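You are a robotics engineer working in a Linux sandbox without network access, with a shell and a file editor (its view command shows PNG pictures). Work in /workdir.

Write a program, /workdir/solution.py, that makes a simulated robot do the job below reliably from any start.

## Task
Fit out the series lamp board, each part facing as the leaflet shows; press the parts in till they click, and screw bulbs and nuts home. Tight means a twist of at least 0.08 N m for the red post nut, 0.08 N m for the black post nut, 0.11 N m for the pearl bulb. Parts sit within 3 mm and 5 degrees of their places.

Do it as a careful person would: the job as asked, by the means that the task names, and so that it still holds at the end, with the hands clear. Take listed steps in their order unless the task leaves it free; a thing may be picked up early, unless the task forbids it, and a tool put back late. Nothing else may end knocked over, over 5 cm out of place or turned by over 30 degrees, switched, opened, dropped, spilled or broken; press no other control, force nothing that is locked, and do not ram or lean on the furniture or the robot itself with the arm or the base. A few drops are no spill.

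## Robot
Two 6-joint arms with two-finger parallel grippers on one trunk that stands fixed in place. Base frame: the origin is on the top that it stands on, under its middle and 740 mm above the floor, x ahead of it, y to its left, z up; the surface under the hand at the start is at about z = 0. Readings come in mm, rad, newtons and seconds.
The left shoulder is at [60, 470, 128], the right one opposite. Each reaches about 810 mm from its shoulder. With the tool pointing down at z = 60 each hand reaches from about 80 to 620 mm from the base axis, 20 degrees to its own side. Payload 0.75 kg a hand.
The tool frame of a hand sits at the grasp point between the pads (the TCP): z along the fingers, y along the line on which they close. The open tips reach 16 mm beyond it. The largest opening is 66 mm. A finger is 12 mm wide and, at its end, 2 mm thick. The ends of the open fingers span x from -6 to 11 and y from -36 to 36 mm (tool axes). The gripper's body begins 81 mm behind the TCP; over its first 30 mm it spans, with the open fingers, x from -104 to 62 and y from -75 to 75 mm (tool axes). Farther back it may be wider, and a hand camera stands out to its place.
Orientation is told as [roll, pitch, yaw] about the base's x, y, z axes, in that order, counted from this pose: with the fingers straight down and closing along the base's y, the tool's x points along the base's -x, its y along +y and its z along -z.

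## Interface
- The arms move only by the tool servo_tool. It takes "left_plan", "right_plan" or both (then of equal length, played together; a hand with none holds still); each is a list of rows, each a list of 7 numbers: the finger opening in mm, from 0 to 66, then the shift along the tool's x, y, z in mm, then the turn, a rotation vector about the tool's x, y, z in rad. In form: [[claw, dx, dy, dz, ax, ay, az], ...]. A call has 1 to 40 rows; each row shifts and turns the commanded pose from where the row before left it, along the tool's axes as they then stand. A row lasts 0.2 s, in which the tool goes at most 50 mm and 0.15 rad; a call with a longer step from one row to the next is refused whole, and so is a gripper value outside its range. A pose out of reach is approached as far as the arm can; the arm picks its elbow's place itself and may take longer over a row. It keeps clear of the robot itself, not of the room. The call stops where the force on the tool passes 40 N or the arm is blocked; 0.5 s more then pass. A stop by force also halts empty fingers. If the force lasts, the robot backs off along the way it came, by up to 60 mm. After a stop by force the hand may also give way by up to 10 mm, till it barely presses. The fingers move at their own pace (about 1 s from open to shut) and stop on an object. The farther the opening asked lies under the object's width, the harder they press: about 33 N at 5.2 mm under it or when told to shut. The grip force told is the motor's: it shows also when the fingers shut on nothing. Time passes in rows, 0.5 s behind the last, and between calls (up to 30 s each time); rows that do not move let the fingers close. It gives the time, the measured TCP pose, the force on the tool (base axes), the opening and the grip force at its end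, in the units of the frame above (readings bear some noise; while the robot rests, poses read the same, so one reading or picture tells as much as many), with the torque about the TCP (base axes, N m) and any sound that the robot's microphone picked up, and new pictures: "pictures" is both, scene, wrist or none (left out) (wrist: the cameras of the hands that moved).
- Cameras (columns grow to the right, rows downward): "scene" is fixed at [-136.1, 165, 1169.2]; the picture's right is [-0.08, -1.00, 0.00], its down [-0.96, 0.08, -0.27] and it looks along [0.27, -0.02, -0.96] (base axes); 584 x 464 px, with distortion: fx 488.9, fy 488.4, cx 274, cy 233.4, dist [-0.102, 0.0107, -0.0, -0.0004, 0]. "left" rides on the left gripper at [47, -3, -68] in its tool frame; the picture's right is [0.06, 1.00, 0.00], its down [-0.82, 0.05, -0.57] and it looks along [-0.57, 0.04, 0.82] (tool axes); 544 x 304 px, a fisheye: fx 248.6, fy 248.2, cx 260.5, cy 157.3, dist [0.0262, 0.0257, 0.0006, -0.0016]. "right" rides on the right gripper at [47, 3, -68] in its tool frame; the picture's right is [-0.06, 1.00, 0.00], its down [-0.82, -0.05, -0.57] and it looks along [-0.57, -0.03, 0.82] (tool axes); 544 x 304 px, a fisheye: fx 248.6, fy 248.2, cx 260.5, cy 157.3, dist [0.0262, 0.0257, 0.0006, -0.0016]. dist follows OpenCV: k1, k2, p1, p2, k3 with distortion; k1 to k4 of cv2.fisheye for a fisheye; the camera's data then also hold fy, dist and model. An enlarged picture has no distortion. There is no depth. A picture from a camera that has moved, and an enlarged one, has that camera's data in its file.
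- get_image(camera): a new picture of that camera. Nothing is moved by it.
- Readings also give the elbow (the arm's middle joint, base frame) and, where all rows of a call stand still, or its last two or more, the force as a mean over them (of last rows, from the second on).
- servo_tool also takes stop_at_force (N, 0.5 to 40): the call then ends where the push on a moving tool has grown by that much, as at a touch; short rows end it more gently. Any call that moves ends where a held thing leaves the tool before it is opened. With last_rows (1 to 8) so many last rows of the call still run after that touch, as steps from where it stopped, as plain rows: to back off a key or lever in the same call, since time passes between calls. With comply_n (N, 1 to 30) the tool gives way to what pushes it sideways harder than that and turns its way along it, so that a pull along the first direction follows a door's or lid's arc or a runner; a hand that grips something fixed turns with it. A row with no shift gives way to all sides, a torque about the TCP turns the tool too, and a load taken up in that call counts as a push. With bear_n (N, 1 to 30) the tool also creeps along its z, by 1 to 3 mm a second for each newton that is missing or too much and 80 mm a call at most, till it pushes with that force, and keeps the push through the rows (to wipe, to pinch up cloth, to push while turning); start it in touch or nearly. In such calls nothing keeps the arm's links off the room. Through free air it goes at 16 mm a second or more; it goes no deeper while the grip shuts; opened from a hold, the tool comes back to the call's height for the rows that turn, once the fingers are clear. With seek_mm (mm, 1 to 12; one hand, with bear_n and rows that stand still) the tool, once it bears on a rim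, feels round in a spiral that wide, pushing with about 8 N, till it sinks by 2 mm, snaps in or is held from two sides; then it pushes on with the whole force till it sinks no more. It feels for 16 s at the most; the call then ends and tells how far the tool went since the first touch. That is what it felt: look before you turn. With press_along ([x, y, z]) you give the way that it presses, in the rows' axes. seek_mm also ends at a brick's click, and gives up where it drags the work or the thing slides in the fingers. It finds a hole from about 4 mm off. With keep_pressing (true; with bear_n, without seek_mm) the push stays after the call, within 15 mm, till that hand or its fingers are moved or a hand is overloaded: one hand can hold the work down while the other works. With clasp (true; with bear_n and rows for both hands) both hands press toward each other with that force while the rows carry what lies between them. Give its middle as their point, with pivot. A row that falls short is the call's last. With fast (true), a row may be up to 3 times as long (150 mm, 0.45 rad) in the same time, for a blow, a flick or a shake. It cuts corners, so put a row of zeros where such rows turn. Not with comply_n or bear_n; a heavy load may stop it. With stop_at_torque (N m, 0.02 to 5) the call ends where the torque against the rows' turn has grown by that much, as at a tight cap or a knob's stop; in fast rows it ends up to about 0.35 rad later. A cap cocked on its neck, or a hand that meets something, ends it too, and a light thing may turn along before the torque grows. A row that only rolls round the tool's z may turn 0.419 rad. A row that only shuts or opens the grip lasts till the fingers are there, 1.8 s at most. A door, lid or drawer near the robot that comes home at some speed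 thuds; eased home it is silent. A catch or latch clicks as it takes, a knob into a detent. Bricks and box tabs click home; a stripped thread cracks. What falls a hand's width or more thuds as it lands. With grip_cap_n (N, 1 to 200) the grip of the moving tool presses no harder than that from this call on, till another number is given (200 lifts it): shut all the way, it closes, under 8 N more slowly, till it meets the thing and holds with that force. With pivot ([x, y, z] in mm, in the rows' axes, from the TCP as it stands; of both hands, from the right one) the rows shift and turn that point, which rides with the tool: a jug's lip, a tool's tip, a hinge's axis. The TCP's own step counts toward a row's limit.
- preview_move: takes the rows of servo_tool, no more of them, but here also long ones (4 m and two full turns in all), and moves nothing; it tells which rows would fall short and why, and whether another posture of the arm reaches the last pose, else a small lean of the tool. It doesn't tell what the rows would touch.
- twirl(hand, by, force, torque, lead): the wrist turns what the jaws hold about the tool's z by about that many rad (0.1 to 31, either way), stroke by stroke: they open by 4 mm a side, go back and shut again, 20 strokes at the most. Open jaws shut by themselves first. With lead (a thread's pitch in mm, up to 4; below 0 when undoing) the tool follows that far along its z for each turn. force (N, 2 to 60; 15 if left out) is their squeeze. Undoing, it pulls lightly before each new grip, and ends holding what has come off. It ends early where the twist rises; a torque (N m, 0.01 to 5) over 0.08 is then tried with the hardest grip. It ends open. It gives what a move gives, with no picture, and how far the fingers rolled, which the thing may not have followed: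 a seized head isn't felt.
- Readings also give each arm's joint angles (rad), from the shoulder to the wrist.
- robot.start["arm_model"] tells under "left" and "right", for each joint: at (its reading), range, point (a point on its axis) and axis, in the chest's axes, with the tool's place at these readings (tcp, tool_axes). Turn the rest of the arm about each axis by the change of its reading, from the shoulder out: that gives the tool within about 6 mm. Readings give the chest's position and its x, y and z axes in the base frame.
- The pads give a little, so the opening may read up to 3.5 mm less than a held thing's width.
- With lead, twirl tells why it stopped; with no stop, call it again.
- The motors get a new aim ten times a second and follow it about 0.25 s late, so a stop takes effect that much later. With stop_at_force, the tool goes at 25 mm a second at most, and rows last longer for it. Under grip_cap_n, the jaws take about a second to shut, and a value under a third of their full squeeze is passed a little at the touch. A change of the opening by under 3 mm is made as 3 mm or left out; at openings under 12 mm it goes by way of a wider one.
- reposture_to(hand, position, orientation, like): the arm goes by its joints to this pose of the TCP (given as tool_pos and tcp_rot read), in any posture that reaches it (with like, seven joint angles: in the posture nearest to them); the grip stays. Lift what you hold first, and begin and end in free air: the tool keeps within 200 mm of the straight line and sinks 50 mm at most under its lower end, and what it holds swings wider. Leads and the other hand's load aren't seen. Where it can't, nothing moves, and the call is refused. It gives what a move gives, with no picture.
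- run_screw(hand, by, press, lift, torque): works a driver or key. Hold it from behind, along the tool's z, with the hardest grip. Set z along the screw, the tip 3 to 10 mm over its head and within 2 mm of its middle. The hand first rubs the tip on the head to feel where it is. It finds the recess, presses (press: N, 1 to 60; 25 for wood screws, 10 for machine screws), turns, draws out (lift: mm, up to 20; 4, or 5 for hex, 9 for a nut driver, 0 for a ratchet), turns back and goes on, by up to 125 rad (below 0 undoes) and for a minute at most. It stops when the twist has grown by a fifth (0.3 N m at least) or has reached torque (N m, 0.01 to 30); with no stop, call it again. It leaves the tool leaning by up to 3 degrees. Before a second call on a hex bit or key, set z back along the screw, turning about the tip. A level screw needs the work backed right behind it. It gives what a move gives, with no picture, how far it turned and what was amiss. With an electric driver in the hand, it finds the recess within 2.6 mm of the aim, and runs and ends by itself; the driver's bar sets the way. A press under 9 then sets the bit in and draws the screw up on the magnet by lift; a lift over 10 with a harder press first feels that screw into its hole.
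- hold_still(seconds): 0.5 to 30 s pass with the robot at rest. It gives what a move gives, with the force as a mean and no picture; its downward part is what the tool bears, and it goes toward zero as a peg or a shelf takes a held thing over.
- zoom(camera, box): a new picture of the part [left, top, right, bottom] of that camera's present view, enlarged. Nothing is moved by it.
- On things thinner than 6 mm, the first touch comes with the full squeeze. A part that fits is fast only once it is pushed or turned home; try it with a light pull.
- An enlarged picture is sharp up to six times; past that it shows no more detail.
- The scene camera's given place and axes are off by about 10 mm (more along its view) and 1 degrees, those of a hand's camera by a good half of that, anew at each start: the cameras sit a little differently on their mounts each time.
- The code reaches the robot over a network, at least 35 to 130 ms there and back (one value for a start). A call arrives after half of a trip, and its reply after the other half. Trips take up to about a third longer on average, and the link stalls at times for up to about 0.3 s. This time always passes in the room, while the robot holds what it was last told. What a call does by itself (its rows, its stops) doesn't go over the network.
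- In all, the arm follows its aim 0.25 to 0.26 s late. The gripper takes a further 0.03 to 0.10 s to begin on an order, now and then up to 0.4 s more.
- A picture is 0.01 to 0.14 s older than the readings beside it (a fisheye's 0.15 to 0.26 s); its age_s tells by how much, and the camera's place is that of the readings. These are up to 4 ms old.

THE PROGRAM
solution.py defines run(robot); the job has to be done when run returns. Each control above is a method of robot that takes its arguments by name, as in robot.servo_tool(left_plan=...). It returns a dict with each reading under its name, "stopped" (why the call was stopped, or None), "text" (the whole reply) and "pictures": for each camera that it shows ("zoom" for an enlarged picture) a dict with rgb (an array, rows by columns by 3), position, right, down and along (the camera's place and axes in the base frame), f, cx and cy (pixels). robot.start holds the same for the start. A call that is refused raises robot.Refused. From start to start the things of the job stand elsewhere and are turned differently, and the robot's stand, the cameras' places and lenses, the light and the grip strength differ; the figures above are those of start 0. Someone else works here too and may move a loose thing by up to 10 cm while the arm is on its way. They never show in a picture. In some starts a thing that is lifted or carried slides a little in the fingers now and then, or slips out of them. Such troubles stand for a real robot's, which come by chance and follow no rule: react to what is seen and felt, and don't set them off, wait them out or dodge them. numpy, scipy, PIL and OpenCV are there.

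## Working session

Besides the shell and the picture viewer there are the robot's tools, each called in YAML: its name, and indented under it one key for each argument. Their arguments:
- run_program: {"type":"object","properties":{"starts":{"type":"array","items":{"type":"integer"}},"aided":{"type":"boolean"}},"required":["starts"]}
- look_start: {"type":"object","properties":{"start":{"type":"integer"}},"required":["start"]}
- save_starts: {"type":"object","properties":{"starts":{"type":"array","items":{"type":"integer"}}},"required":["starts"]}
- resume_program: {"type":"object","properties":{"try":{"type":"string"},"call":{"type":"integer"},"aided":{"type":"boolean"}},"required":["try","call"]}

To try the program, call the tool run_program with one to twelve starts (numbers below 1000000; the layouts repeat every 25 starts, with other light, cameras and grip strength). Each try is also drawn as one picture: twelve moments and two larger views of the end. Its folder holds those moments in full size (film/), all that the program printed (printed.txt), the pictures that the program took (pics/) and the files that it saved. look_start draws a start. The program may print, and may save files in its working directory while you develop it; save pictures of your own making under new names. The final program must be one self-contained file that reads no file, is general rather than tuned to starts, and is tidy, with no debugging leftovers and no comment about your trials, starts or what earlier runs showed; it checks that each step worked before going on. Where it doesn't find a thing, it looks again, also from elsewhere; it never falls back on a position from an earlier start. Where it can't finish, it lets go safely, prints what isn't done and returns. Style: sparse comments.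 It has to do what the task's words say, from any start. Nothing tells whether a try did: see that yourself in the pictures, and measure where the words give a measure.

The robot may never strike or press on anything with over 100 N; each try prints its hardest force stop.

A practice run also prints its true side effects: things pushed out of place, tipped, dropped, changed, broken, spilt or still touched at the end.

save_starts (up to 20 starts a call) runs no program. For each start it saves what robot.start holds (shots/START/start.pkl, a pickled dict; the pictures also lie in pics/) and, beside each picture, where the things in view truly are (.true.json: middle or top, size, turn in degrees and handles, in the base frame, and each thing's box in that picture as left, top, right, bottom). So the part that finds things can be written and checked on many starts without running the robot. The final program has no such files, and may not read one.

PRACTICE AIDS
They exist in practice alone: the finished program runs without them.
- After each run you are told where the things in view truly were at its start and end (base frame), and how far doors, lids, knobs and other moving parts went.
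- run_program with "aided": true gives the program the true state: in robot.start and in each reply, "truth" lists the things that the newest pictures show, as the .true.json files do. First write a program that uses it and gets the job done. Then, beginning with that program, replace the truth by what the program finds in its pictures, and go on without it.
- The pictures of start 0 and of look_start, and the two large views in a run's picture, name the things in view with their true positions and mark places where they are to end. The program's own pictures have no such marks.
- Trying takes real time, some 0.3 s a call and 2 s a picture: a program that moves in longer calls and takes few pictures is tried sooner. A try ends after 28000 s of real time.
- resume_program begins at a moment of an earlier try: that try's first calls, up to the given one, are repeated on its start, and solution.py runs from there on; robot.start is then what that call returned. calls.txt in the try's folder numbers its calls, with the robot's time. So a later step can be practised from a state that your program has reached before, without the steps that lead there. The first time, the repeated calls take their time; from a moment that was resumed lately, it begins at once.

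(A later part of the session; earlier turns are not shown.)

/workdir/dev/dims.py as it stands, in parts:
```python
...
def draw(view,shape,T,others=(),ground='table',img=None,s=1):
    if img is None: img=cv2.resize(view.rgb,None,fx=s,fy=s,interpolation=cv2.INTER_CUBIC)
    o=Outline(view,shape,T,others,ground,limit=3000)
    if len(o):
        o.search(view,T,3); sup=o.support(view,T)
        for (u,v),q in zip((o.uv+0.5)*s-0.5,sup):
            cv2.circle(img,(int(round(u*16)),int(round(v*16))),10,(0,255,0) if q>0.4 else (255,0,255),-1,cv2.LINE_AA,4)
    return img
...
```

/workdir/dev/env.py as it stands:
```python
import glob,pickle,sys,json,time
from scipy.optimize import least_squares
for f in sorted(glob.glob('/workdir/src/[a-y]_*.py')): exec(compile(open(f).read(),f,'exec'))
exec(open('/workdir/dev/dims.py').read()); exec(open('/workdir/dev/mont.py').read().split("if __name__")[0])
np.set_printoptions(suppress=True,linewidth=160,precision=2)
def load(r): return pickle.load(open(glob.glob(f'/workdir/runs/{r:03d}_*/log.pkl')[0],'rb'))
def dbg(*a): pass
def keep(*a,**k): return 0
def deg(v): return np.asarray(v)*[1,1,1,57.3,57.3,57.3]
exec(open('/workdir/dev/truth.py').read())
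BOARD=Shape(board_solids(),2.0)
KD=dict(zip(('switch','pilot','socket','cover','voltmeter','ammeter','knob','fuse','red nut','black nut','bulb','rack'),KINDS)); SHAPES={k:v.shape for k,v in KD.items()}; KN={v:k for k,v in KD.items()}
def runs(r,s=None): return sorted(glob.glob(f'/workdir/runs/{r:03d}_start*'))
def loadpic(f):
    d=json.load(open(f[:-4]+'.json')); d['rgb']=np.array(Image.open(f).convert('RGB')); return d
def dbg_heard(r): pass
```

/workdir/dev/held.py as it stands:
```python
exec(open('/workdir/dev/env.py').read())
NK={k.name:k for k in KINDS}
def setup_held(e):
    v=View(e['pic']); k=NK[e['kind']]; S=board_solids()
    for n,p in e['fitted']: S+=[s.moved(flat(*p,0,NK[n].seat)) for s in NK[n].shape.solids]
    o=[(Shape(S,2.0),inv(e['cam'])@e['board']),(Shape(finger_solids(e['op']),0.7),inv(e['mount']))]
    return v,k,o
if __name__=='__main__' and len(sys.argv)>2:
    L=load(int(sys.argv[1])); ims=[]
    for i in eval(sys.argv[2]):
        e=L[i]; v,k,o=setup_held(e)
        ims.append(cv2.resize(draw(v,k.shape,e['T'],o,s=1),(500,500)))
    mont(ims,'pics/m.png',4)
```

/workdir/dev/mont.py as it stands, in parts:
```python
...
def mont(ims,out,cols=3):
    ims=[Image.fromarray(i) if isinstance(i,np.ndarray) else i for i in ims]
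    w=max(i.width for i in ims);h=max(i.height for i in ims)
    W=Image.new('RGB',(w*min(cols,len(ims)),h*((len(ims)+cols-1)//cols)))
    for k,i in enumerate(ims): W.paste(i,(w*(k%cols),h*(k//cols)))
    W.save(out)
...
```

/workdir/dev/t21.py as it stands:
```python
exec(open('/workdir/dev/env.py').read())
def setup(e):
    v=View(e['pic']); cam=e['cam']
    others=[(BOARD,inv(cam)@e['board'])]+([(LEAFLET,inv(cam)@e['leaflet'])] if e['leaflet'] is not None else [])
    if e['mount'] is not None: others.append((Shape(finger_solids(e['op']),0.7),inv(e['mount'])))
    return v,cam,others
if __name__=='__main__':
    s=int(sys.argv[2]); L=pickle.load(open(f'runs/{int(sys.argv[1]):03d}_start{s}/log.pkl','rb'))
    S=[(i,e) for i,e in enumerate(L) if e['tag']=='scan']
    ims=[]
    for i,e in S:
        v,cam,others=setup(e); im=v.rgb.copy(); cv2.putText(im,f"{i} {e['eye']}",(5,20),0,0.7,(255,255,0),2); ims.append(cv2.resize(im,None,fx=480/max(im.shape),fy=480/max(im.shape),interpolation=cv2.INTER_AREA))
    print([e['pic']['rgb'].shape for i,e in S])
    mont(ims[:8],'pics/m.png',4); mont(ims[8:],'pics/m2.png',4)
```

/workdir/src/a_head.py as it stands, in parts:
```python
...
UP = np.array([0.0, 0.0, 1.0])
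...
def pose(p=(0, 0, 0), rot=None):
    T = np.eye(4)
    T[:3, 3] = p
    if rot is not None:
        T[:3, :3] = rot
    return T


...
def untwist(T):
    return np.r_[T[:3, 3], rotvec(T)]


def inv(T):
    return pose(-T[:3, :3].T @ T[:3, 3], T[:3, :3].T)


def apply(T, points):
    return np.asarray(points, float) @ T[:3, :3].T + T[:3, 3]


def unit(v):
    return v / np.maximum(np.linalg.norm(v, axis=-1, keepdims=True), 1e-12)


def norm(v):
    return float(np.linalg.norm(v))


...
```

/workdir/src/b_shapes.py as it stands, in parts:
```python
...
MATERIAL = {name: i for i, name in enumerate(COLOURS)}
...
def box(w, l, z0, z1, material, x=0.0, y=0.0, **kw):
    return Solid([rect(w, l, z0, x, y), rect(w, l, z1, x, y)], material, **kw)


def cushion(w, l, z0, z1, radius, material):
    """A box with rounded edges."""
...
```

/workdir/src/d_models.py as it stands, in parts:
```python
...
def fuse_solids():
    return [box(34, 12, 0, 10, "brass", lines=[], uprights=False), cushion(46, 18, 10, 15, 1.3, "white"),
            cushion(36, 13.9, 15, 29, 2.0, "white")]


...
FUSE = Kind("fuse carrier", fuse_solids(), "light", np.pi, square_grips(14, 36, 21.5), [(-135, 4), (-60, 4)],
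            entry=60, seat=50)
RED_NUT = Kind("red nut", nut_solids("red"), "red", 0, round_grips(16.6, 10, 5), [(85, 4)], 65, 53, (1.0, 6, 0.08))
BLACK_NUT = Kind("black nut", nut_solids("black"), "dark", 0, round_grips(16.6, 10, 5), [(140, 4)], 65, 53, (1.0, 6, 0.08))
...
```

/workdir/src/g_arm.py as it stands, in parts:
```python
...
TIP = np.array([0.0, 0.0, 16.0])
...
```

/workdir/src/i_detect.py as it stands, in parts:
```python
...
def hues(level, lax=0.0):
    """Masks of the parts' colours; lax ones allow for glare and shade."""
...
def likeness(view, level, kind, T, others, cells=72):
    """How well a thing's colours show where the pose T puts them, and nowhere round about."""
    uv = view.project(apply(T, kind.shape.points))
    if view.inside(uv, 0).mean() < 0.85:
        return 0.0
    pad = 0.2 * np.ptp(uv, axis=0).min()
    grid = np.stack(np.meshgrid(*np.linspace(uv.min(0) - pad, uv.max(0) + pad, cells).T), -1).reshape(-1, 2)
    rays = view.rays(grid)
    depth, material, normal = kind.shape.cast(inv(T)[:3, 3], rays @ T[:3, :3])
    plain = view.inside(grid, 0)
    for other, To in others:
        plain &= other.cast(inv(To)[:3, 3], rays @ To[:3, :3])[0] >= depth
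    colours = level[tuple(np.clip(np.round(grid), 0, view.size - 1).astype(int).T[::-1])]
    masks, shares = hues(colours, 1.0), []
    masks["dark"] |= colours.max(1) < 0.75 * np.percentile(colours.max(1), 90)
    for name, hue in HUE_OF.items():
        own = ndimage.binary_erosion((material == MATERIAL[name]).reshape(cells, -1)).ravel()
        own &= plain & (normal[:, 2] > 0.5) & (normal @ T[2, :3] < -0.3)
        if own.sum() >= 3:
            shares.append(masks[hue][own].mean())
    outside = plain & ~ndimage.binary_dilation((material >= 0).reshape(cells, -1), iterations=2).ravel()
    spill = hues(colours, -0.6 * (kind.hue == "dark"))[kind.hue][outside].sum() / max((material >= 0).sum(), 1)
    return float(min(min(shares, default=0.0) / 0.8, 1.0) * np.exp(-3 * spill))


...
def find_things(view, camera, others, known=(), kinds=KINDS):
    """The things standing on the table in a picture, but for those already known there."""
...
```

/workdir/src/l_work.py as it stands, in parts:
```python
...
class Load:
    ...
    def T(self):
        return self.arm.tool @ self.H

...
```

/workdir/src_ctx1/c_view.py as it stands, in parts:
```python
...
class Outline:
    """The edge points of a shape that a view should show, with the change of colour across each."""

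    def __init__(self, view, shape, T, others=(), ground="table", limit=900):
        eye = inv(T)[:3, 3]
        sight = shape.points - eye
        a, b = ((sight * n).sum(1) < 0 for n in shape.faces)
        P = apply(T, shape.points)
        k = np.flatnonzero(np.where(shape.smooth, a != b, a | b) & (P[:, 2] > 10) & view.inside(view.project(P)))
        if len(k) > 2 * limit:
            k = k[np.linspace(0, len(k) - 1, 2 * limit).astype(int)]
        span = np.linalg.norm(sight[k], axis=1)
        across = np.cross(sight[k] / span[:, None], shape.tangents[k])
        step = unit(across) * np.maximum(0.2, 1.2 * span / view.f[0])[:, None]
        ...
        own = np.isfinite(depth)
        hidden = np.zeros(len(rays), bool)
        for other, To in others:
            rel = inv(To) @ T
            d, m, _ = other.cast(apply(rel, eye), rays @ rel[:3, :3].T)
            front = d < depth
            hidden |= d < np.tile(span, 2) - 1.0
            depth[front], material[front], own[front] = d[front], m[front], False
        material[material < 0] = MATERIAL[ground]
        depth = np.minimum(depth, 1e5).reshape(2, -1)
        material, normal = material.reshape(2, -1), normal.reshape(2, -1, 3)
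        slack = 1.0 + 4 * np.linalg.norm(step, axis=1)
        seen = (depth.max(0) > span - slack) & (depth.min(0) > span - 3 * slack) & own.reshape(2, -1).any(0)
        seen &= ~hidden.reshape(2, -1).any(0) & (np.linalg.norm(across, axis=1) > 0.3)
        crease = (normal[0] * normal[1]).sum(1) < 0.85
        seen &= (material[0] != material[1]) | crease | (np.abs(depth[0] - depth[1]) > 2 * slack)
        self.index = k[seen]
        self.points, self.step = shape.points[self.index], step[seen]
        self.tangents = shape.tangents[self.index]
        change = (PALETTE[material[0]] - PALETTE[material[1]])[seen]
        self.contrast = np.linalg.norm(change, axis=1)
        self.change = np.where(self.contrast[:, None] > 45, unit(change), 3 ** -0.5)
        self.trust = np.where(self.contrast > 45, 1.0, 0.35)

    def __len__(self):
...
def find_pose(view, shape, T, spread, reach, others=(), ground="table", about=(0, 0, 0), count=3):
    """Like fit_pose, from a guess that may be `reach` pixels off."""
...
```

View /workdir/pics/m.png

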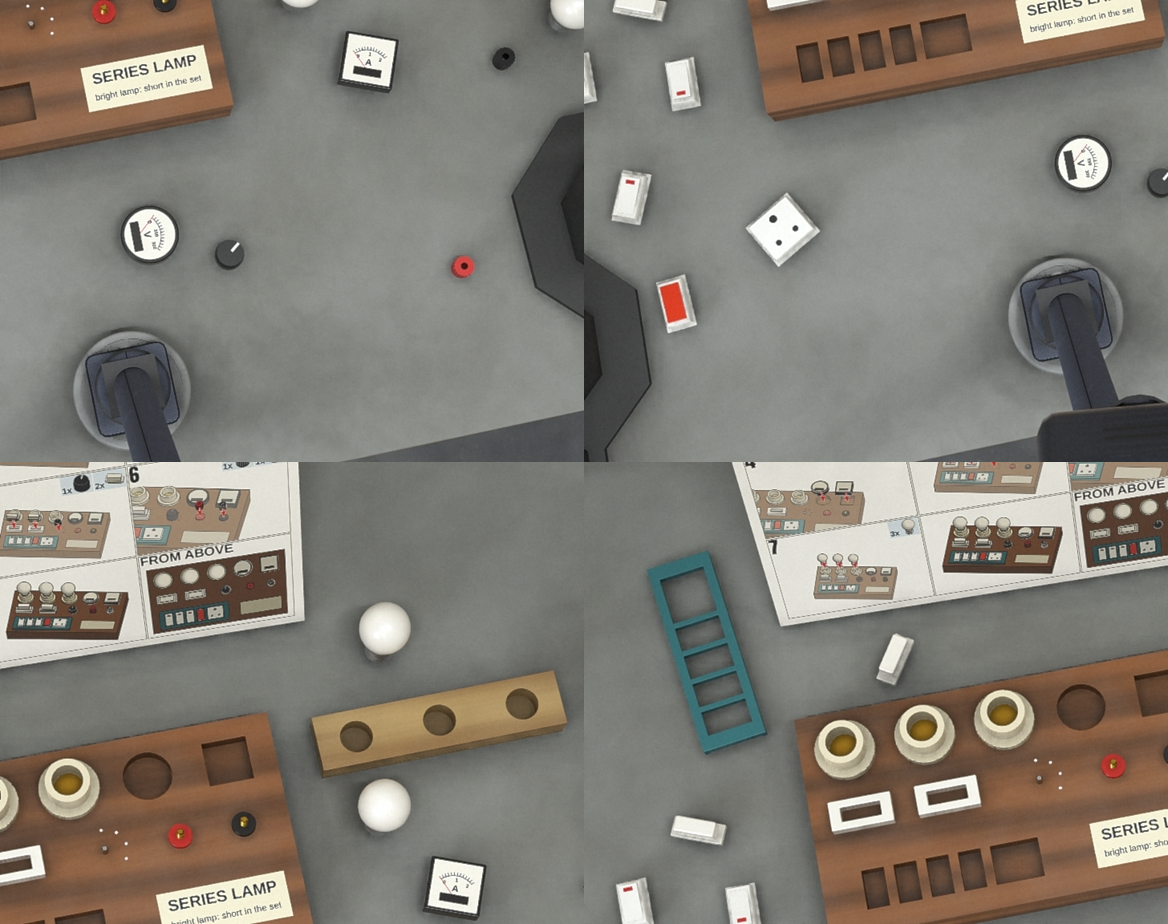

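```bash
cd /workdir && python3 - <<'E'
import re
p='src/i_detect.py'; s=open(p).read()
s=s.replace('''            shares.append(masks[hue][own].mean())
''','''            blots = hues(colours)["dark"][own].mean() if name == "white" else 0.0
            shares.append(masks[hue][own].mean() - 4 * blots)
''')
s=s.replace("return float(min(min(shares, default=0.0) / 0.8, 1.0) * np.exp(-3 * spill))","return float(np.clip(min(shares, default=0.0) / 0.8, 0, 1) * np.exp(-3 * spill))")
open(p,'w').write(s)
p='src/d_models.py'; s=open(p).read()
s=s.replace('''    return [box(34, 12, 0, 10, "brass", lines=[], uprights=False), cushion(46, 18, 10, 15, 1.3, "white"),
            cushion(36, 13.9, 15, 29, 2.0, "white")]''','''    return [box(34, 12, 0, 9, "brass", lines=[], uprights=False), cushion(46, 18, 8.6, 15, 1.3, "white"),
            cushion(36, 14, 14.7, 28.8, 2.05, "white")]''')
s=s.replace("entry=60, seat=50)","entry=60, seat=51)")
open(p,'w').write(s)
E
cat > /tmp/a.py <<'E'
exec(open('/workdir/dev/t21.py').read().split("if __name__")[0])
L=load(20); ims=[]; seen=[]
for i,e in enumerate(L):
    if e['tag']!='scan' or i>260: continue
    if e['eye']=='scene' and i>18: continue
    v,cam,o=setup(e)
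    F=find_things(v,cam,o)
    if i<27: print(i,[(KN[t.kind],round(t.quality,2),t.T[:2,3].round().tolist()) for t in F])
    for t in F:
        if t.kind is BLACK_NUT and norm(t.T[:2,3]-(230,-378))>20 and t.quality>0.5 and not any(norm(t.T[:2,3]-q)<15 for q in seen):
            seen.append(t.T[:2,3]); print('false',i,t.quality,t.T[:2,3]); ims.append(draw(v,t.kind.shape,inv(cam)@t.T,s=1))
    if len(ims)>=2: break
for i,e in enumerate(L):
    if e['tag']=='held' and e['kind']=='bulb' and len(ims)<4 and i%2==0: print(i); ims.append(e['pic']['rgb'])
mont(ims,'pics/m.png',2)
E
time python3 /tmp/a.py
```

```text
11 [('ammeter', 0.87, [250.0, -254.0]), ('bulb', 0.85, [258.0, -441.0]), ('black nut', 0.82, [231.0, -378.0]), ('red nut', 0.78, [54.0, -296.0])]
12 [('ammeter', 0.85, [250.0, -255.0]), ('voltmeter', 0.78, [137.0, -30.0]), ('knob', 0.79, [107.0, -97.0]), ('black nut', 0.81, [231.0, -378.0]), ('red nut', 0.77, [54.0, -296.0])]
13 [('socket', 0.79, [133.0, 244.0]), ('voltmeter', 0.78, [136.0, -30.0]), ('pilot', 0.8, [87.0, 347.0]), ('switch', 0.82, [188.0, 372.0]), ('switch', 0.82, [281.0, 310.0])]
14 [('socket', 0.79, [133.0, 244.0]), ('switch', 0.8, [189.0, 372.0]), ('pilot', 0.79, [87.0, 347.0])]
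15 [('bulb', 0.88, [258.0, -441.0]), ('bulb', 0.81, [326.0, -205.0]), ('bulb', 0.81, [482.0, -241.0])]
16 [('rack', 0.7, [401.0, -276.0]), ('ammeter', 0.86, [250.0, -255.0]), ('bulb', 0.83, [326.0, -205.0]), ('bulb', 0.81, [482.0, -241.0])]
17 [('cover', 0.78, [525.0, 306.0]), ('fuse', 0.77, [361.0, 338.0]), ('fuse', 0.76, [481.0, 140.0])]
18 [('cover', 0.78, [525.0, 306.0]), ('switch', 0.47, [555.0, 226.0]), ('switch', 0.82, [304.0, 402.0]), ('switch', 0.82, [281.0, 310.0]), ('fuse', 0.78, [361.0, 338.0])]
19 []
20 []
21 []
22 [('bulb', 0.78, [257.0, -438.0])]
23 []
24 [('switch', 0.7, [188.0, 371.0]), ('fuse', 0.41, [303.0, 403.0])]
25 [('ammeter', 0.84, [250.0, -254.0]), ('bulb', 0.88, [326.0, -205.0]), ('voltmeter', 0.78, [135.0, -29.0]), ('knob', 0.61, [106.0, -96.0]), ('fuse', 0.73, [482.0, 141.0])]
26 [('bulb', 0.89, [482.0, -241.0])]
false 92 0.645357713109731 [ 222.78 -416.12]
false 159 0.7391699338154873 [503.87   1.18]
410
412
real	1m12.847s
user	1m22.612s
sys	0m0.912s
```

View /workdir/pics/m.png

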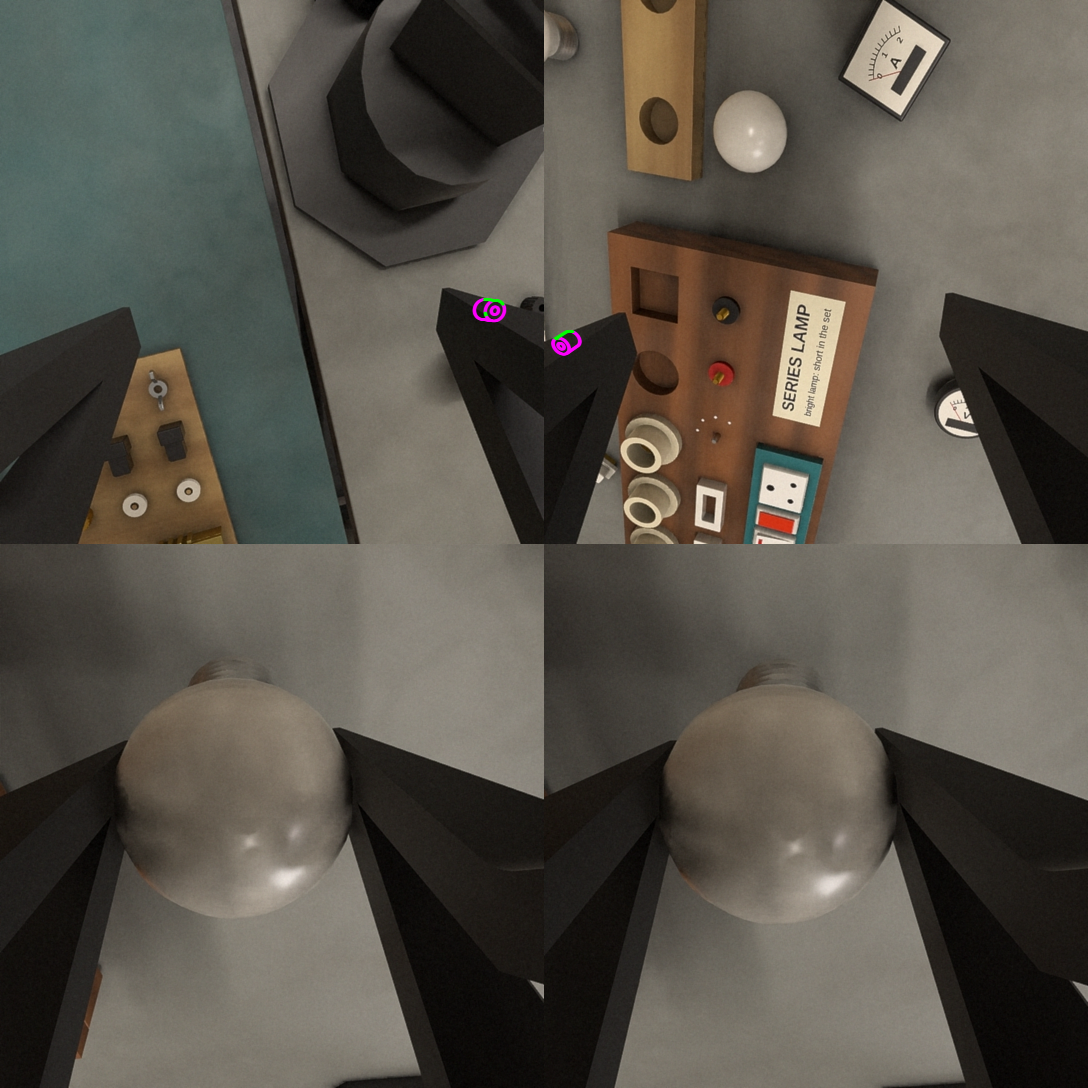

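```bash
cd /workdir && python3 - <<'E'
p='src/i_detect.py'; s=open(p).read()
s=s.replace('''    colours = level[tuple(''','''    if plain[material >= 0].sum() < 0.6 * (material >= 0).sum():
        return 0.0
    colours = level[tuple(''')
open(p,'w').write(s)
p='src/c_view.py'; s=open(p).read()
s=s.replace('''    """The edge points of a shape that a view should show, with the change of colour across each."""
''','''    """The edge points of a shape that a view should show, with the change of colour across each.

    With no `ground` given, what lies behind the shape may be lighter or darker than it.
    """
''')
s=s.replace('''        material[material < 0] = MATERIAL[ground]
''','''        either = (material < 0).reshape(2, -1).any(0) & (ground is None)
        material[material < 0] = MATERIAL[ground or "table"]
''')
s=s.replace('''        self.contrast = np.linalg.norm(change, axis=1)
        self.change = np.where(self.contrast[:, None] > 45, unit(change), 3 ** -0.5)
        self.trust = np.where(self.contrast > 45, 1.0, 0.35)
''','''        self.contrast = np.where(either[seen], 0.0, np.linalg.norm(change, axis=1))
        self.change = np.where(self.contrast[:, None] > 45, unit(change), 3 ** -0.5)
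        self.trust = np.where((self.contrast > 45) | either[seen], 1.0, 0.35)
''')
open(p,'w').write(s)
E
cat > /tmp/a.py <<'E'
exec(open('/workdir/dev/held.py').read().split("if __name__")[0])
L=load(20); n=0
for i,e in enumerate(L):
    if e['tag']!='held': continue
    if e['kind']=='bulb':
        n+=1
        if n>3: continue
    v,k,o=setup_held(e); H=e['H']; m=e['mount']; about=apply(inv(H),TIP-5*UP); out=''
    for g in ('table',None):
        sp=np.array([2.5,2.5,3,.04,.04,.04 if k.period else .001])
        f=find_pose(v,k.shape,inv(m)@H,sp,0.07*v.f[0],o,g,about=about)
        C=pose(TIP-5*UP)
        out+=f" | {f.score:.2f} {deg(untwist(inv(C)@m@f.T@inv(H)@C)).round(1)}"
    print(i,k.name[:8],round((e['cam']@e['T'])[2,3]),out)
E
time python3 /tmp/a.py
```

```text
30 switch m 64  | 0.67 [-0.2  0.3 -0.6  0.  -0.2  0.5] | 0.67 [-0.2  0.3 -0.6  0.  -0.2  0.5]
36 switch m 62  | 0.58 [1.1 0.3 0.5 0.3 1.  0. ] | 0.58 [1.1 0.3 0.5 0.3 1.  0. ]
42 switch m 63  | 0.60 [-0.   0.5  0.5  0.2  0.2 -0.1] | 0.60 [-0.   0.5  0.5  0.2  0.2 -0.1]
48 pilot la 64  | 0.55 [-0.1  0.3 -0.2 -0.1  0.7 -0.1] | 0.55 [-0.1  0.3 -0.2 -0.1  0.7 -0.1]
54 three-pi 57  | 0.71 [-0.6  0.3  6.7  0.1  6.9  0.2] | 0.71 [-0.6  0.3  6.7  0.1  6.9  0.2]
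56 three-pi 70  | 0.45 [  2.1   0.4  -5.2  -1.2 -10.1  -0.7] | 0.45 [  2.1   0.4  -5.2  -1.2 -10.1  -0.7]
58 three-pi 68  | 0.67 [  2.2  -0.5  -2.7   1.  -13.3   1.1] | 0.67 [  2.2  -0.5  -2.7   1.  -13.3   1.1]
64 cover pl 77  | 0.47 [ 0.2  0.3  0.2 -0.   0.1  0.2] | 0.52 [ 0.2  0.3  0.1 -0.1  0.1  0.2]
325 ammeter 63  | 0.73 [ 0.4  0.4 -0.1 -0.  -0.1  0.1] | 0.73 [ 0.4  0.4 -0.1 -0.  -0.1  0.1]
331 knob 75  | 0.74 [ 0.7  0.4 -1.2  0.1  0.2  0.1] | 0.74 [ 0.7  0.4 -1.2  0.1  0.2  0.1]
337 fuse car 71  | 0.67 [-1.2  0.3  0.8  0.2  2.6  0.2] | 0.67 [-1.2  0.3  0.8  0.2  2.6  0.2]
339 fuse car 77  | 0.57 [ 0.2 -0.  -0.8 -1.9 -0.1 -1. ] | 0.57 [ 0.2 -0.  -0.8 -1.9 -0.1 -1. ]
341 fuse car 76  | 0.58 [-0.3 -0.2  0.  -2.6 -4.1 -1.4] | 0.59 [-0.4 -0.2  0.1 -2.6 -4.  -1.4]
343 fuse car 25  | 0.64 [ 0.3 -0.1 -0.8 -0.8 -4.7 -0.7] | 0.71 [-0.  -0.4 -0.4 -2.6 -3.6 -1.4]
347 fuse car 75  | 0.68 [-0.9  0.4  0.2  0.2  2.7  0.1] | 0.68 [-0.9  0.4  0.2  0.2  2.7  0.1]
353 fuse car 69  | 0.63 [ 1.4  0.4  2.7 -1.   0.6  0. ] | 0.63 [ 1.4  0.4  2.7 -1.   0.6  0. ]
359 red nut 78  | 0.49 [ 1.8  0.4  0.2 -0.2 -0.7 -0. ] | 0.49 [ 1.8  0.4  0.2 -0.2 -0.7 -0. ]
365 black nu 90  | 0.77 [-0.6  0.6  1.1 -0.2 -0.7  0. ] | 0.77 [-0.6  0.6  1.1 -0.2 -0.7  0. ]
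409 bulb 31  | 0.30 [ 0.1  0.3  0.6  0.4 -3.8  0. ] | 0.59 [ 0.4  0.3  0.7  0.5 -0.9 -0. ]
410 bulb 32  | 0.24 [ 0.1  0.4  0.5  0.2 -3.7  0. ] | 0.58 [ 0.3  0.1  0.7  1.7 -2.  -0. ]
411 bulb 29  | 0.28 [ 0.3  0.8  0.6 -3.3 -1.9  0. ] | 0.58 [ 0.4  0.3  0.7  0.8 -1.1 -0. ]
real	0m4.261s
user	0m5.405s
sys	0m0.336s
```

```bash
cd /workdir && awk '/== knob/,0' runs/020_start1/dbg.txt | grep -v lacking | cut -c1-150 | head -190
```

```text
== knob (20, 4) call 686 clock 1536.50
  route right final 10.64 lean 0 w 26 d 4 at [106.83 -96.69] -142.06
    part 328 0.74 0.74 [-1.66 -0.62 -0.62  0.02 -0.27  0.69]
    near 330 0.65 [ 0.08  0.12  0.55  0.09 -0.23  0.16]
      settled 0 [ 0.42  0.25 -0.73]
    grip 24.80 26 33.10
    held 331 0.74 in tool [ 0.7   0.38 -1.21  0.08  0.22  0.09] H [ 2.48  0.36 19.01]
    board 332 0.68 543 [-1.37  0.29 -0.38 -0.18 -0.33 -0.03]
      settled 5 [1.37 0.34 2.91]
    offered [ 0.34 -1.36 58.08 -0.43 -0.69  0.34]
      bear 8 [6.5, 10.3, 9.9] clock: 1562.9
      at [-1.74 -0.42 57.75  0.08  0.11  0.36]
      HEARD snap 1570.50
      bear 16 [-2.3, -4.4, -1.9] clock: 1570.5 | the right tool went since the first touch: [0.5, -3.6, -10.4] | heard: snap | stopped in row 8 (right
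      at [ 1.42  0.26 47.47  0.78  1.94  0.7 ]
      at [ 1.42  0.26 47.47  0.78  1.94  0.7 ]
    let go [ 0.2  0.1 -1.4]
    after 333 0.63 [ 0.34 -0.35  0.52  0.21  0.    0.47]
== fuse carrier (-135, 4) call 707 clock 1573.80
  route left final 1.94 lean 0 w 36 d 4.00 at [360.5  337.44] 67.93
    part 334 0.77 0.77 [ 0.26 -0.36  0.8   1.3  -0.7   0.3 ]
    near 336 0.67 [-0.06 -0.14 -0.27  1.35  0.02 -0.21]
      settled 1 [ 0.41 -0.1   0.9 ]
    grip 34.80 36 33.00
    held 337 0.62 in tool [-2.22  0.59  0.89  1.56  6.02  1.15] H [ 2.68 -0.23 33.15]
    board 338 0.69 832 [ 0.46  0.13  0.24 -0.17 -0.12 -0.06]
      settled 2 [-0.22  0.02  0.24]
    offered [-0.02 -0.22 62.76 -0.04 -0.16  0.42]
      bear 8 [-0.4, -0.6, 13.9] clock: 1601.9
      at [-2.8  -2.61 60.36 -1.04  1.   -0.21]
      bear 16 [9.6, -8.9, 7.4] clock: 1618.8 | the left tool went since the first touch: [3.2, 4.2, -0.9]
      at [ 0.66 -6.62 59.9  -2.5   2.12 -0.63]
      at [ 0.66 -6.62 59.9  -2.5   2.12 -0.63]
  SETBACK it doesn't go in
    held 339 0.53 in tool [-0.59  1.2  -0.43  2.5   4.27  1.06] H [ 4.57 -0.4  32.38]
    board 340 0.73 813 [ 0.35  0.69  0.06 -0.1  -0.12 -0.05]
      settled 0 [ 0.12 -0.08 -0.26]
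    offered [ 0.07  0.12 63.26  0.41  0.04 -0.19]
      bear 8 [-1.1, 1.5, 7.6] clock: 1626.9
      at [ 0.01  0.54 60.78  0.07  0.11 -0.32]
      bear 16 [0.2, -1.1, 0.8] clock: 1644.5 | the left tool went since the first touch: [-2.3, 0.7, -2.1] | stopped in row 8 (left hand): it sank and
      at [-0.19  2.11 58.76 -1.27  1.21 -0.91]
      at [-0.19  2.11 58.76 -1.27  1.21 -0.91]
  SETBACK it doesn't go in
    held 341 0.54 in tool [-0.37 -0.45  0.12 -1.01  0.85 -0.35] H [ 4.68 -0.31 32.44]
    board 342 0.74 716 [ 0.23  0.99  0.19 -0.08 -0.12  0.02]
      settled 3 [0.28 0.12 0.67]
    offered [-0.12  0.27 62.33  0.1  -0.1  -0.09]
      bear 8 [-0.7, -0.5, 12.0] clock: 1655.7
      at [-3.6  -2.35 60.82 -1.02  0.89 -0.27]
      bear 16 [-3.0, 1.0, 5.4] clock: 1672.7 | the left tool went since the first touch: [-1.3, 2.7, -0.7]
      at [-1.82 -1.48 60.09 -1.69  2.19  0.78]
      at [-1.82 -1.48 60.09 -1.69  2.19  0.78]
  SETBACK it doesn't go in
    held 343 0.58 in tool [-0.28 -0.26 -0.48 -1.73  2.13 -0.76] H [ 5.61  0.34 31.75]
      bear 3 [-0.4, -0.8, 4.5] clock: 1682.5
    down [340.46 299.25   0.81] 0.26
    let go [ 0.1  0.  -0. ]
  route left final 1.94 lean 0 w 36 d 4.00 at [340.46 299.25] 60.32
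    part 344 0.76 0.76 [-1.62 -2.23  0.7   1.35 -0.83  2.43]
    near 346 0.68 [-0.25 -0.01 -0.13  1.35 -0.   -0.35]
      settled 0 [-0.24 -0.52  0.6 ]
    grip 34.80 36 32.90
    held 347 0.57 in tool [-2.1   0.53  0.52  0.79  6.49  0.63] H [ 3.6   0.12 32.97]
    board 348 0.72 843 [ 0.45  0.27 -0.01 -0.17 -0.12 -0.08]
      settled 2 [0.34 0.01 1.24]
    offered [-0.01  0.34 61.76  0.13  0.08  0.15]
      bear 8 [-0.1, -1.7, 12.1] clock: 1703.2
      at [-0.37  1.76 57.3  -0.54  0.62 -0.19]
      bear 16 [-3.3, 3.0, -2.4] clock: 1716.0 | the left tool went since the first touch: [0.1, 0.2, -1.9] | stopped in row 8 (left hand): it sank and
      at [-0.41  1.41 55.66 -0.98  1.37 -0.57]
      bear 24 [-6.2, 7.1, 25.2] clock: 1718.2
      HEARD snap 1719.80
      bear 30 [-0.8, 1.4, 2.0] clock: 1719.8 | heard: snap | stops so far: 1, the hardest at 45 N | stopped in row 5 (left hand): the force on the too
      at [-0.9  -0.67 50.68 -2.37  2.33 -0.7 ]
    let go [-0.61 -1.8   0.92]
    after 349 0.40 [-2.69  0.84  2.8  -0.15  0.14 -0.04]
== fuse carrier (-60, 4) call 771 clock 1723.60
  route left final 1.89 lean 0 w 14 d 4.00 at [481.12 140.41] 147.36
    part 350 0.76 0.76 [-2.93 -0.71 -0.7   0.26  0.6   0.3 ]
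    near 352 0.62 [ 0.49  0.38  1.64  0.6  -0.02  0.01]
      settled 2 [0.49 0.12 0.53]
    grip 12.90 14 32.90
    held 353 0.60 in tool [ 1.95  0.13  2.53 -1.27 -0.57  0.11] H [ 3.21  0.86 35.52]
    board 354 0.62 653 [ 0.69 -0.19  0.11  0.12  0.05 -0.03]
      settled 5 [ 0.32  0.32 -0.55]
    offered [-0.32  0.32 63.55 -0.07  0.18  0.03]
      bear 8 [-1.8, 3.6, 6.5] clock: 1749.7 | stops so far: 1, the hardest at 45 N
      at [-2.08 -2.52 60.85 -0.45  0.77  0.08]
      bear 16 [0.8, -0.1, 0.2] clock: 1763.7 | the left tool went since the first touch: [-0.3, 3.8, -7.9] | stops so far: 1, the hardest at 45 N | st
      at [ 0.75 -1.95 52.73 -0.53  1.97  0.02]
      HEARD snap 1765.90
      bear 24 [-4.5, 4.5, 28.4] clock: 1765.9 | heard: snap | stops so far: 1, the hardest at 45 N
      at [-1.31 -1.85 50.89 -1.51  3.5   0.04]
    let go [0. 0. 0.]
    after 355 0.48 [-0.52 -0.17  1.88  0.65 -0.06  0.48]
== red nut (85, 4) call 795 clock 1769.90
      preview every row is in reach
  route right final 21.92 lean 0 w 16.60 d 5 at [  54.06 -295.93] 122.32
    part 356 0.54 0.54 [-0.09 -2.15  3.26  0.2  -0.94 -0.  ]
    near 358 0.45 [ 0.76 -0.03 -2.04 -0.01 -0.49  0.  ]
      settled 2 [ 0.19 -0.31 -0.45]
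    grip 15.60 16.60 32.80
    held 359 0.49 in tool [ 1.94  0.4   0.19 -0.16 -0.74 -0.  ] H [ 2.02  0.46 21.65]
    board 360 0.75 327 [-0.39  0.6  -0.23 -0.37 -0.09  0.09]
      settled 0 [-0.21  0.24 -0.11]
    offered [-0.14 -0.28 68.11 -0.23  0.11 -0.23]
      bear 5 [-0.4, -0.3, 8.0] clock: 1802.4 | stops so far: 1, the hardest at 45 N
      at [ 4.26 -1.27 66.56 -0.5  -0.96 -0.18]
      bear 10 [1.6, 4.6, 3.6] clock: 1811.1 | the right tool went since the first touch: [-2.8, -4.4, -5.8] | stops so far: 1, the hardest at 45 N | s
      at [-0.42  0.09 60.57 -0.19 -1.9  -0.24]
      at [-0.37  0.21 60.57 -0.19 -1.9  -0.13]
      turned 2.97 left 34.72 [0.56 3.12 0.24] 14.80 clock: 1814.8 | stops so far: 1, the hardest at 45 N
      back [-0.19  0.11 -4.61]
      back [-1.56 -2.11 -3.44]
      back [1.3  2.14 5.77]
      turned 5.68 left 29.04 [-1.14 -2.43 -8.9 ] 14.70 clock: 1829.8 | stops so far: 1, the hardest at 45 N
      back [ 0.51 -0.3  -3.94]
      back [-0.78 -1.61 -0.54]
      turned 5.68 left 23.36 [-1.16 -1.61  0.53] 14.80 clock: 1840.8 | stops so far: 1, the hardest at 45 N
      back [0.49 0.63 2.19]
      turned 5.68 left 17.68 [-0.31  0.72  1.97] 15.70 clock: 1852.8 | stops so far: 1, the hardest at 45 N
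      back [0.18 0.62 1.78]
      turned 5.68 left 12.01 [-0.32  0.82  1.98] 15.80 clock: 1862.1 | stops so far: 1, the hardest at 45 N
      back [0.08 0.42 2.08]
      turned 5.69 left 6.32 [-0.11  0.22  2.28] 14.80 clock: 1871.8 | stops so far: 1, the hardest at 45 N
      back [0.18 0.02 2.08]
      turned 4.81 left 1.52 [0.18 0.33 1.83] 14.80 clock: 1880.8 | stops so far: 1, the hardest at 45 N
      turned 0.89 left 0.62 [-0.42  0.12  1.67] 14.80 clock: 1883.5 | stops so far: 1, the hardest at 45 N
      back [-0.23  0.21  1.27]
      turned 2.99 left -2.37 [-0.05  1.22  1.1 ] 15.50 clock: 1897.4 | stops so far: 1, the hardest at 45 N
      turned 0.69 left -3.05 [0.45 1.02 0.99] 14.70 clock: 1900.9 | stops so far: 1, the hardest at 45 N | stopped in row 9 (right hand): the torque g
      snug [0.24]
    let go [-0.    0.1  -0.69]
    after 361 0.48 [-0.96  0.57  3.21 -0.56 -0.49 -0.  ]
== black nut (140, 4) call 851 clock 1904.80
  route right final 3.94 lean 0 w 16.60 d 5 at [ 230.78 -377.9 ] 140.49
    part 362 0.66 0.66 [ 1.59 -0.94  3.06  0.19  0.62 -0.  ]
    near 364 0.51 [-0.03  0.06 -1.28 -0.05  0.5  -0.  ]
      settled 2 [ 0.33 -0.31  0.59]
    grip 15.00 16.60 33.10
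    held 365 0.77 in tool [-0.47  0.59  1.06 -0.2  -0.68  0.  ] H [-1.16  0.66 21.46]
    board 366 0.69 217 [ 0.09  0.19  0.21 -0.3  -0.09  0.18]
      settled 5 [ 0.08 -1.12 -1.48]
    offered [-0.99 -0.51 69.49 -0.09 -0.02 -0.04]
      bear 5 [1.9, 2.7, 6.3] clock: 1936.1 | stops so far: 1, the hardest at 45 N
      at [-1.52 -0.37 66.16  0.08  0.66 -0.04]
      bear 10 [-1.5, -1.3, 0.5] clock: 1943.9 | the right tool went since the first touch: [-1.6, -3.2, -6.1] | stops so far: 1, the hardest at 45 N |
      at [ 0.77 -0.39 60.11  0.09  2.4   0.25]
      at [ 0.81 -0.48 60.11  0.09  2.4   0.25]
      turned 2.66 left 35.03 [ 0.24 -2.43 -0.34] 14.70 clock: 1947.8 | stops so far: 1, the hardest at 45 N
      back [-0.09  0.8  -4.91]
      back [-1.27 -1.12 -0.51]
      turned 5.67 left 29.36 [ 1.25 -2.24  0.48] 14.60 clock: 1960.4 | stops so far: 1, the hardest at 45 N
      back [0.41 0.19 0.61]
      turned 5.67 left 23.69 [ 0.24 -1.32  1.  ] 15.30 clock: 1970.1 | stops so far: 1, the hardest at 45 N
      back [ 1.01 -0.11  1.02]
      turned 5.68 left 18.01 [ 0.61 -0.11  0.9 ] 15.80 clock: 1979.7 | stops so far: 1, the hardest at 45 N
      back [-0.19 -0.02  1.19]
      turned 5.67 left 12.34 [ 0.52 -0.51  1.01] 15.20 clock: 1989.5 | stops so far: 1, the hardest at 45 N
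      back [0.2  0.18 1.3 ]
      turned 5.67 left 6.67 [0.6  0.18 1.1 ] 14.70 clock: 1999.0 | stops so far: 1, the hardest at 45 N
      back [-0.2   0.07  1.38]
      turned 5.15 left 1.52 [ 0.81 -0.7   1.01] 14.80 clock: 2008.6 | stops so far: 1, the hardest at 45 N
      turned 0.56 left 0.96 [-0.09 -0.62  1.19] 14.80 clock: 2010.7 | stops so far: 1, the hardest at 45 N
      back [ 0.21 -0.72  1.4 ]
      turned 1.29 left -0.33 [-0.93  1.99  1.28] 14.70 clock: 2022.2 | stops so far: 1, the hardest at 45 N | stopped in row 16 (right hand): the torq
      snug [0.13, 0.15, 0.11, 0.17, 0.18]
    let go [ 0.38  0.8  -0.1 ]
    after 367 0.40 [ 2.25  2.93  8.96  1.48 -0.22 -0.  ]
== bulb (-70, 63) call 910 clock 2031.90
      preview every row is in reach
  route left final 0.20 lean 0 w 44 d 14 at [132.48 -28.65] 168.33
    part 368 0.68 0.68 [ -4.41   1.49 -28.1    0.31  -0.19   0.  ]
    near 370 0.43 [ 0.18 -0.07  2.32  0.07  0.06 -0.  ]
      settled 3 [ 0.87 -1.14  2.06]
    grip 49.00 44 32.40
  SETBACK the fingers didn't close on it squarely
      preview every row is in reach
  route left final 0.04 lean 0 w 44 d 14 at [136.49 -31.01] 168.33
    part 371 0.77 0.77 [  2.33  -2.   -29.18  -1.51  -0.79   0.01]
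    near 373 0.38 [ 0.94 -1.43  2.14  0.07  0.02 -0.  ]
      settled 2 [ 0.51 -0.46  0.29]
    grip 49.00 44 33.00
  SETBACK the fingers didn't close on it squarely
      preview every row is in reach
  route left final 0.05 lean 0 w 44 d 14 at [134.62 -28.58] 168.35
    part 374 0.70 0.70 [ -0.83   2.38 -28.06   0.18   0.41  -0.  ]
    near 376 0.41 [ 0.7   0.14  0.41 -0.01  0.03  0.  ]
      settled 2 [0.17 0.63 0.57]
```

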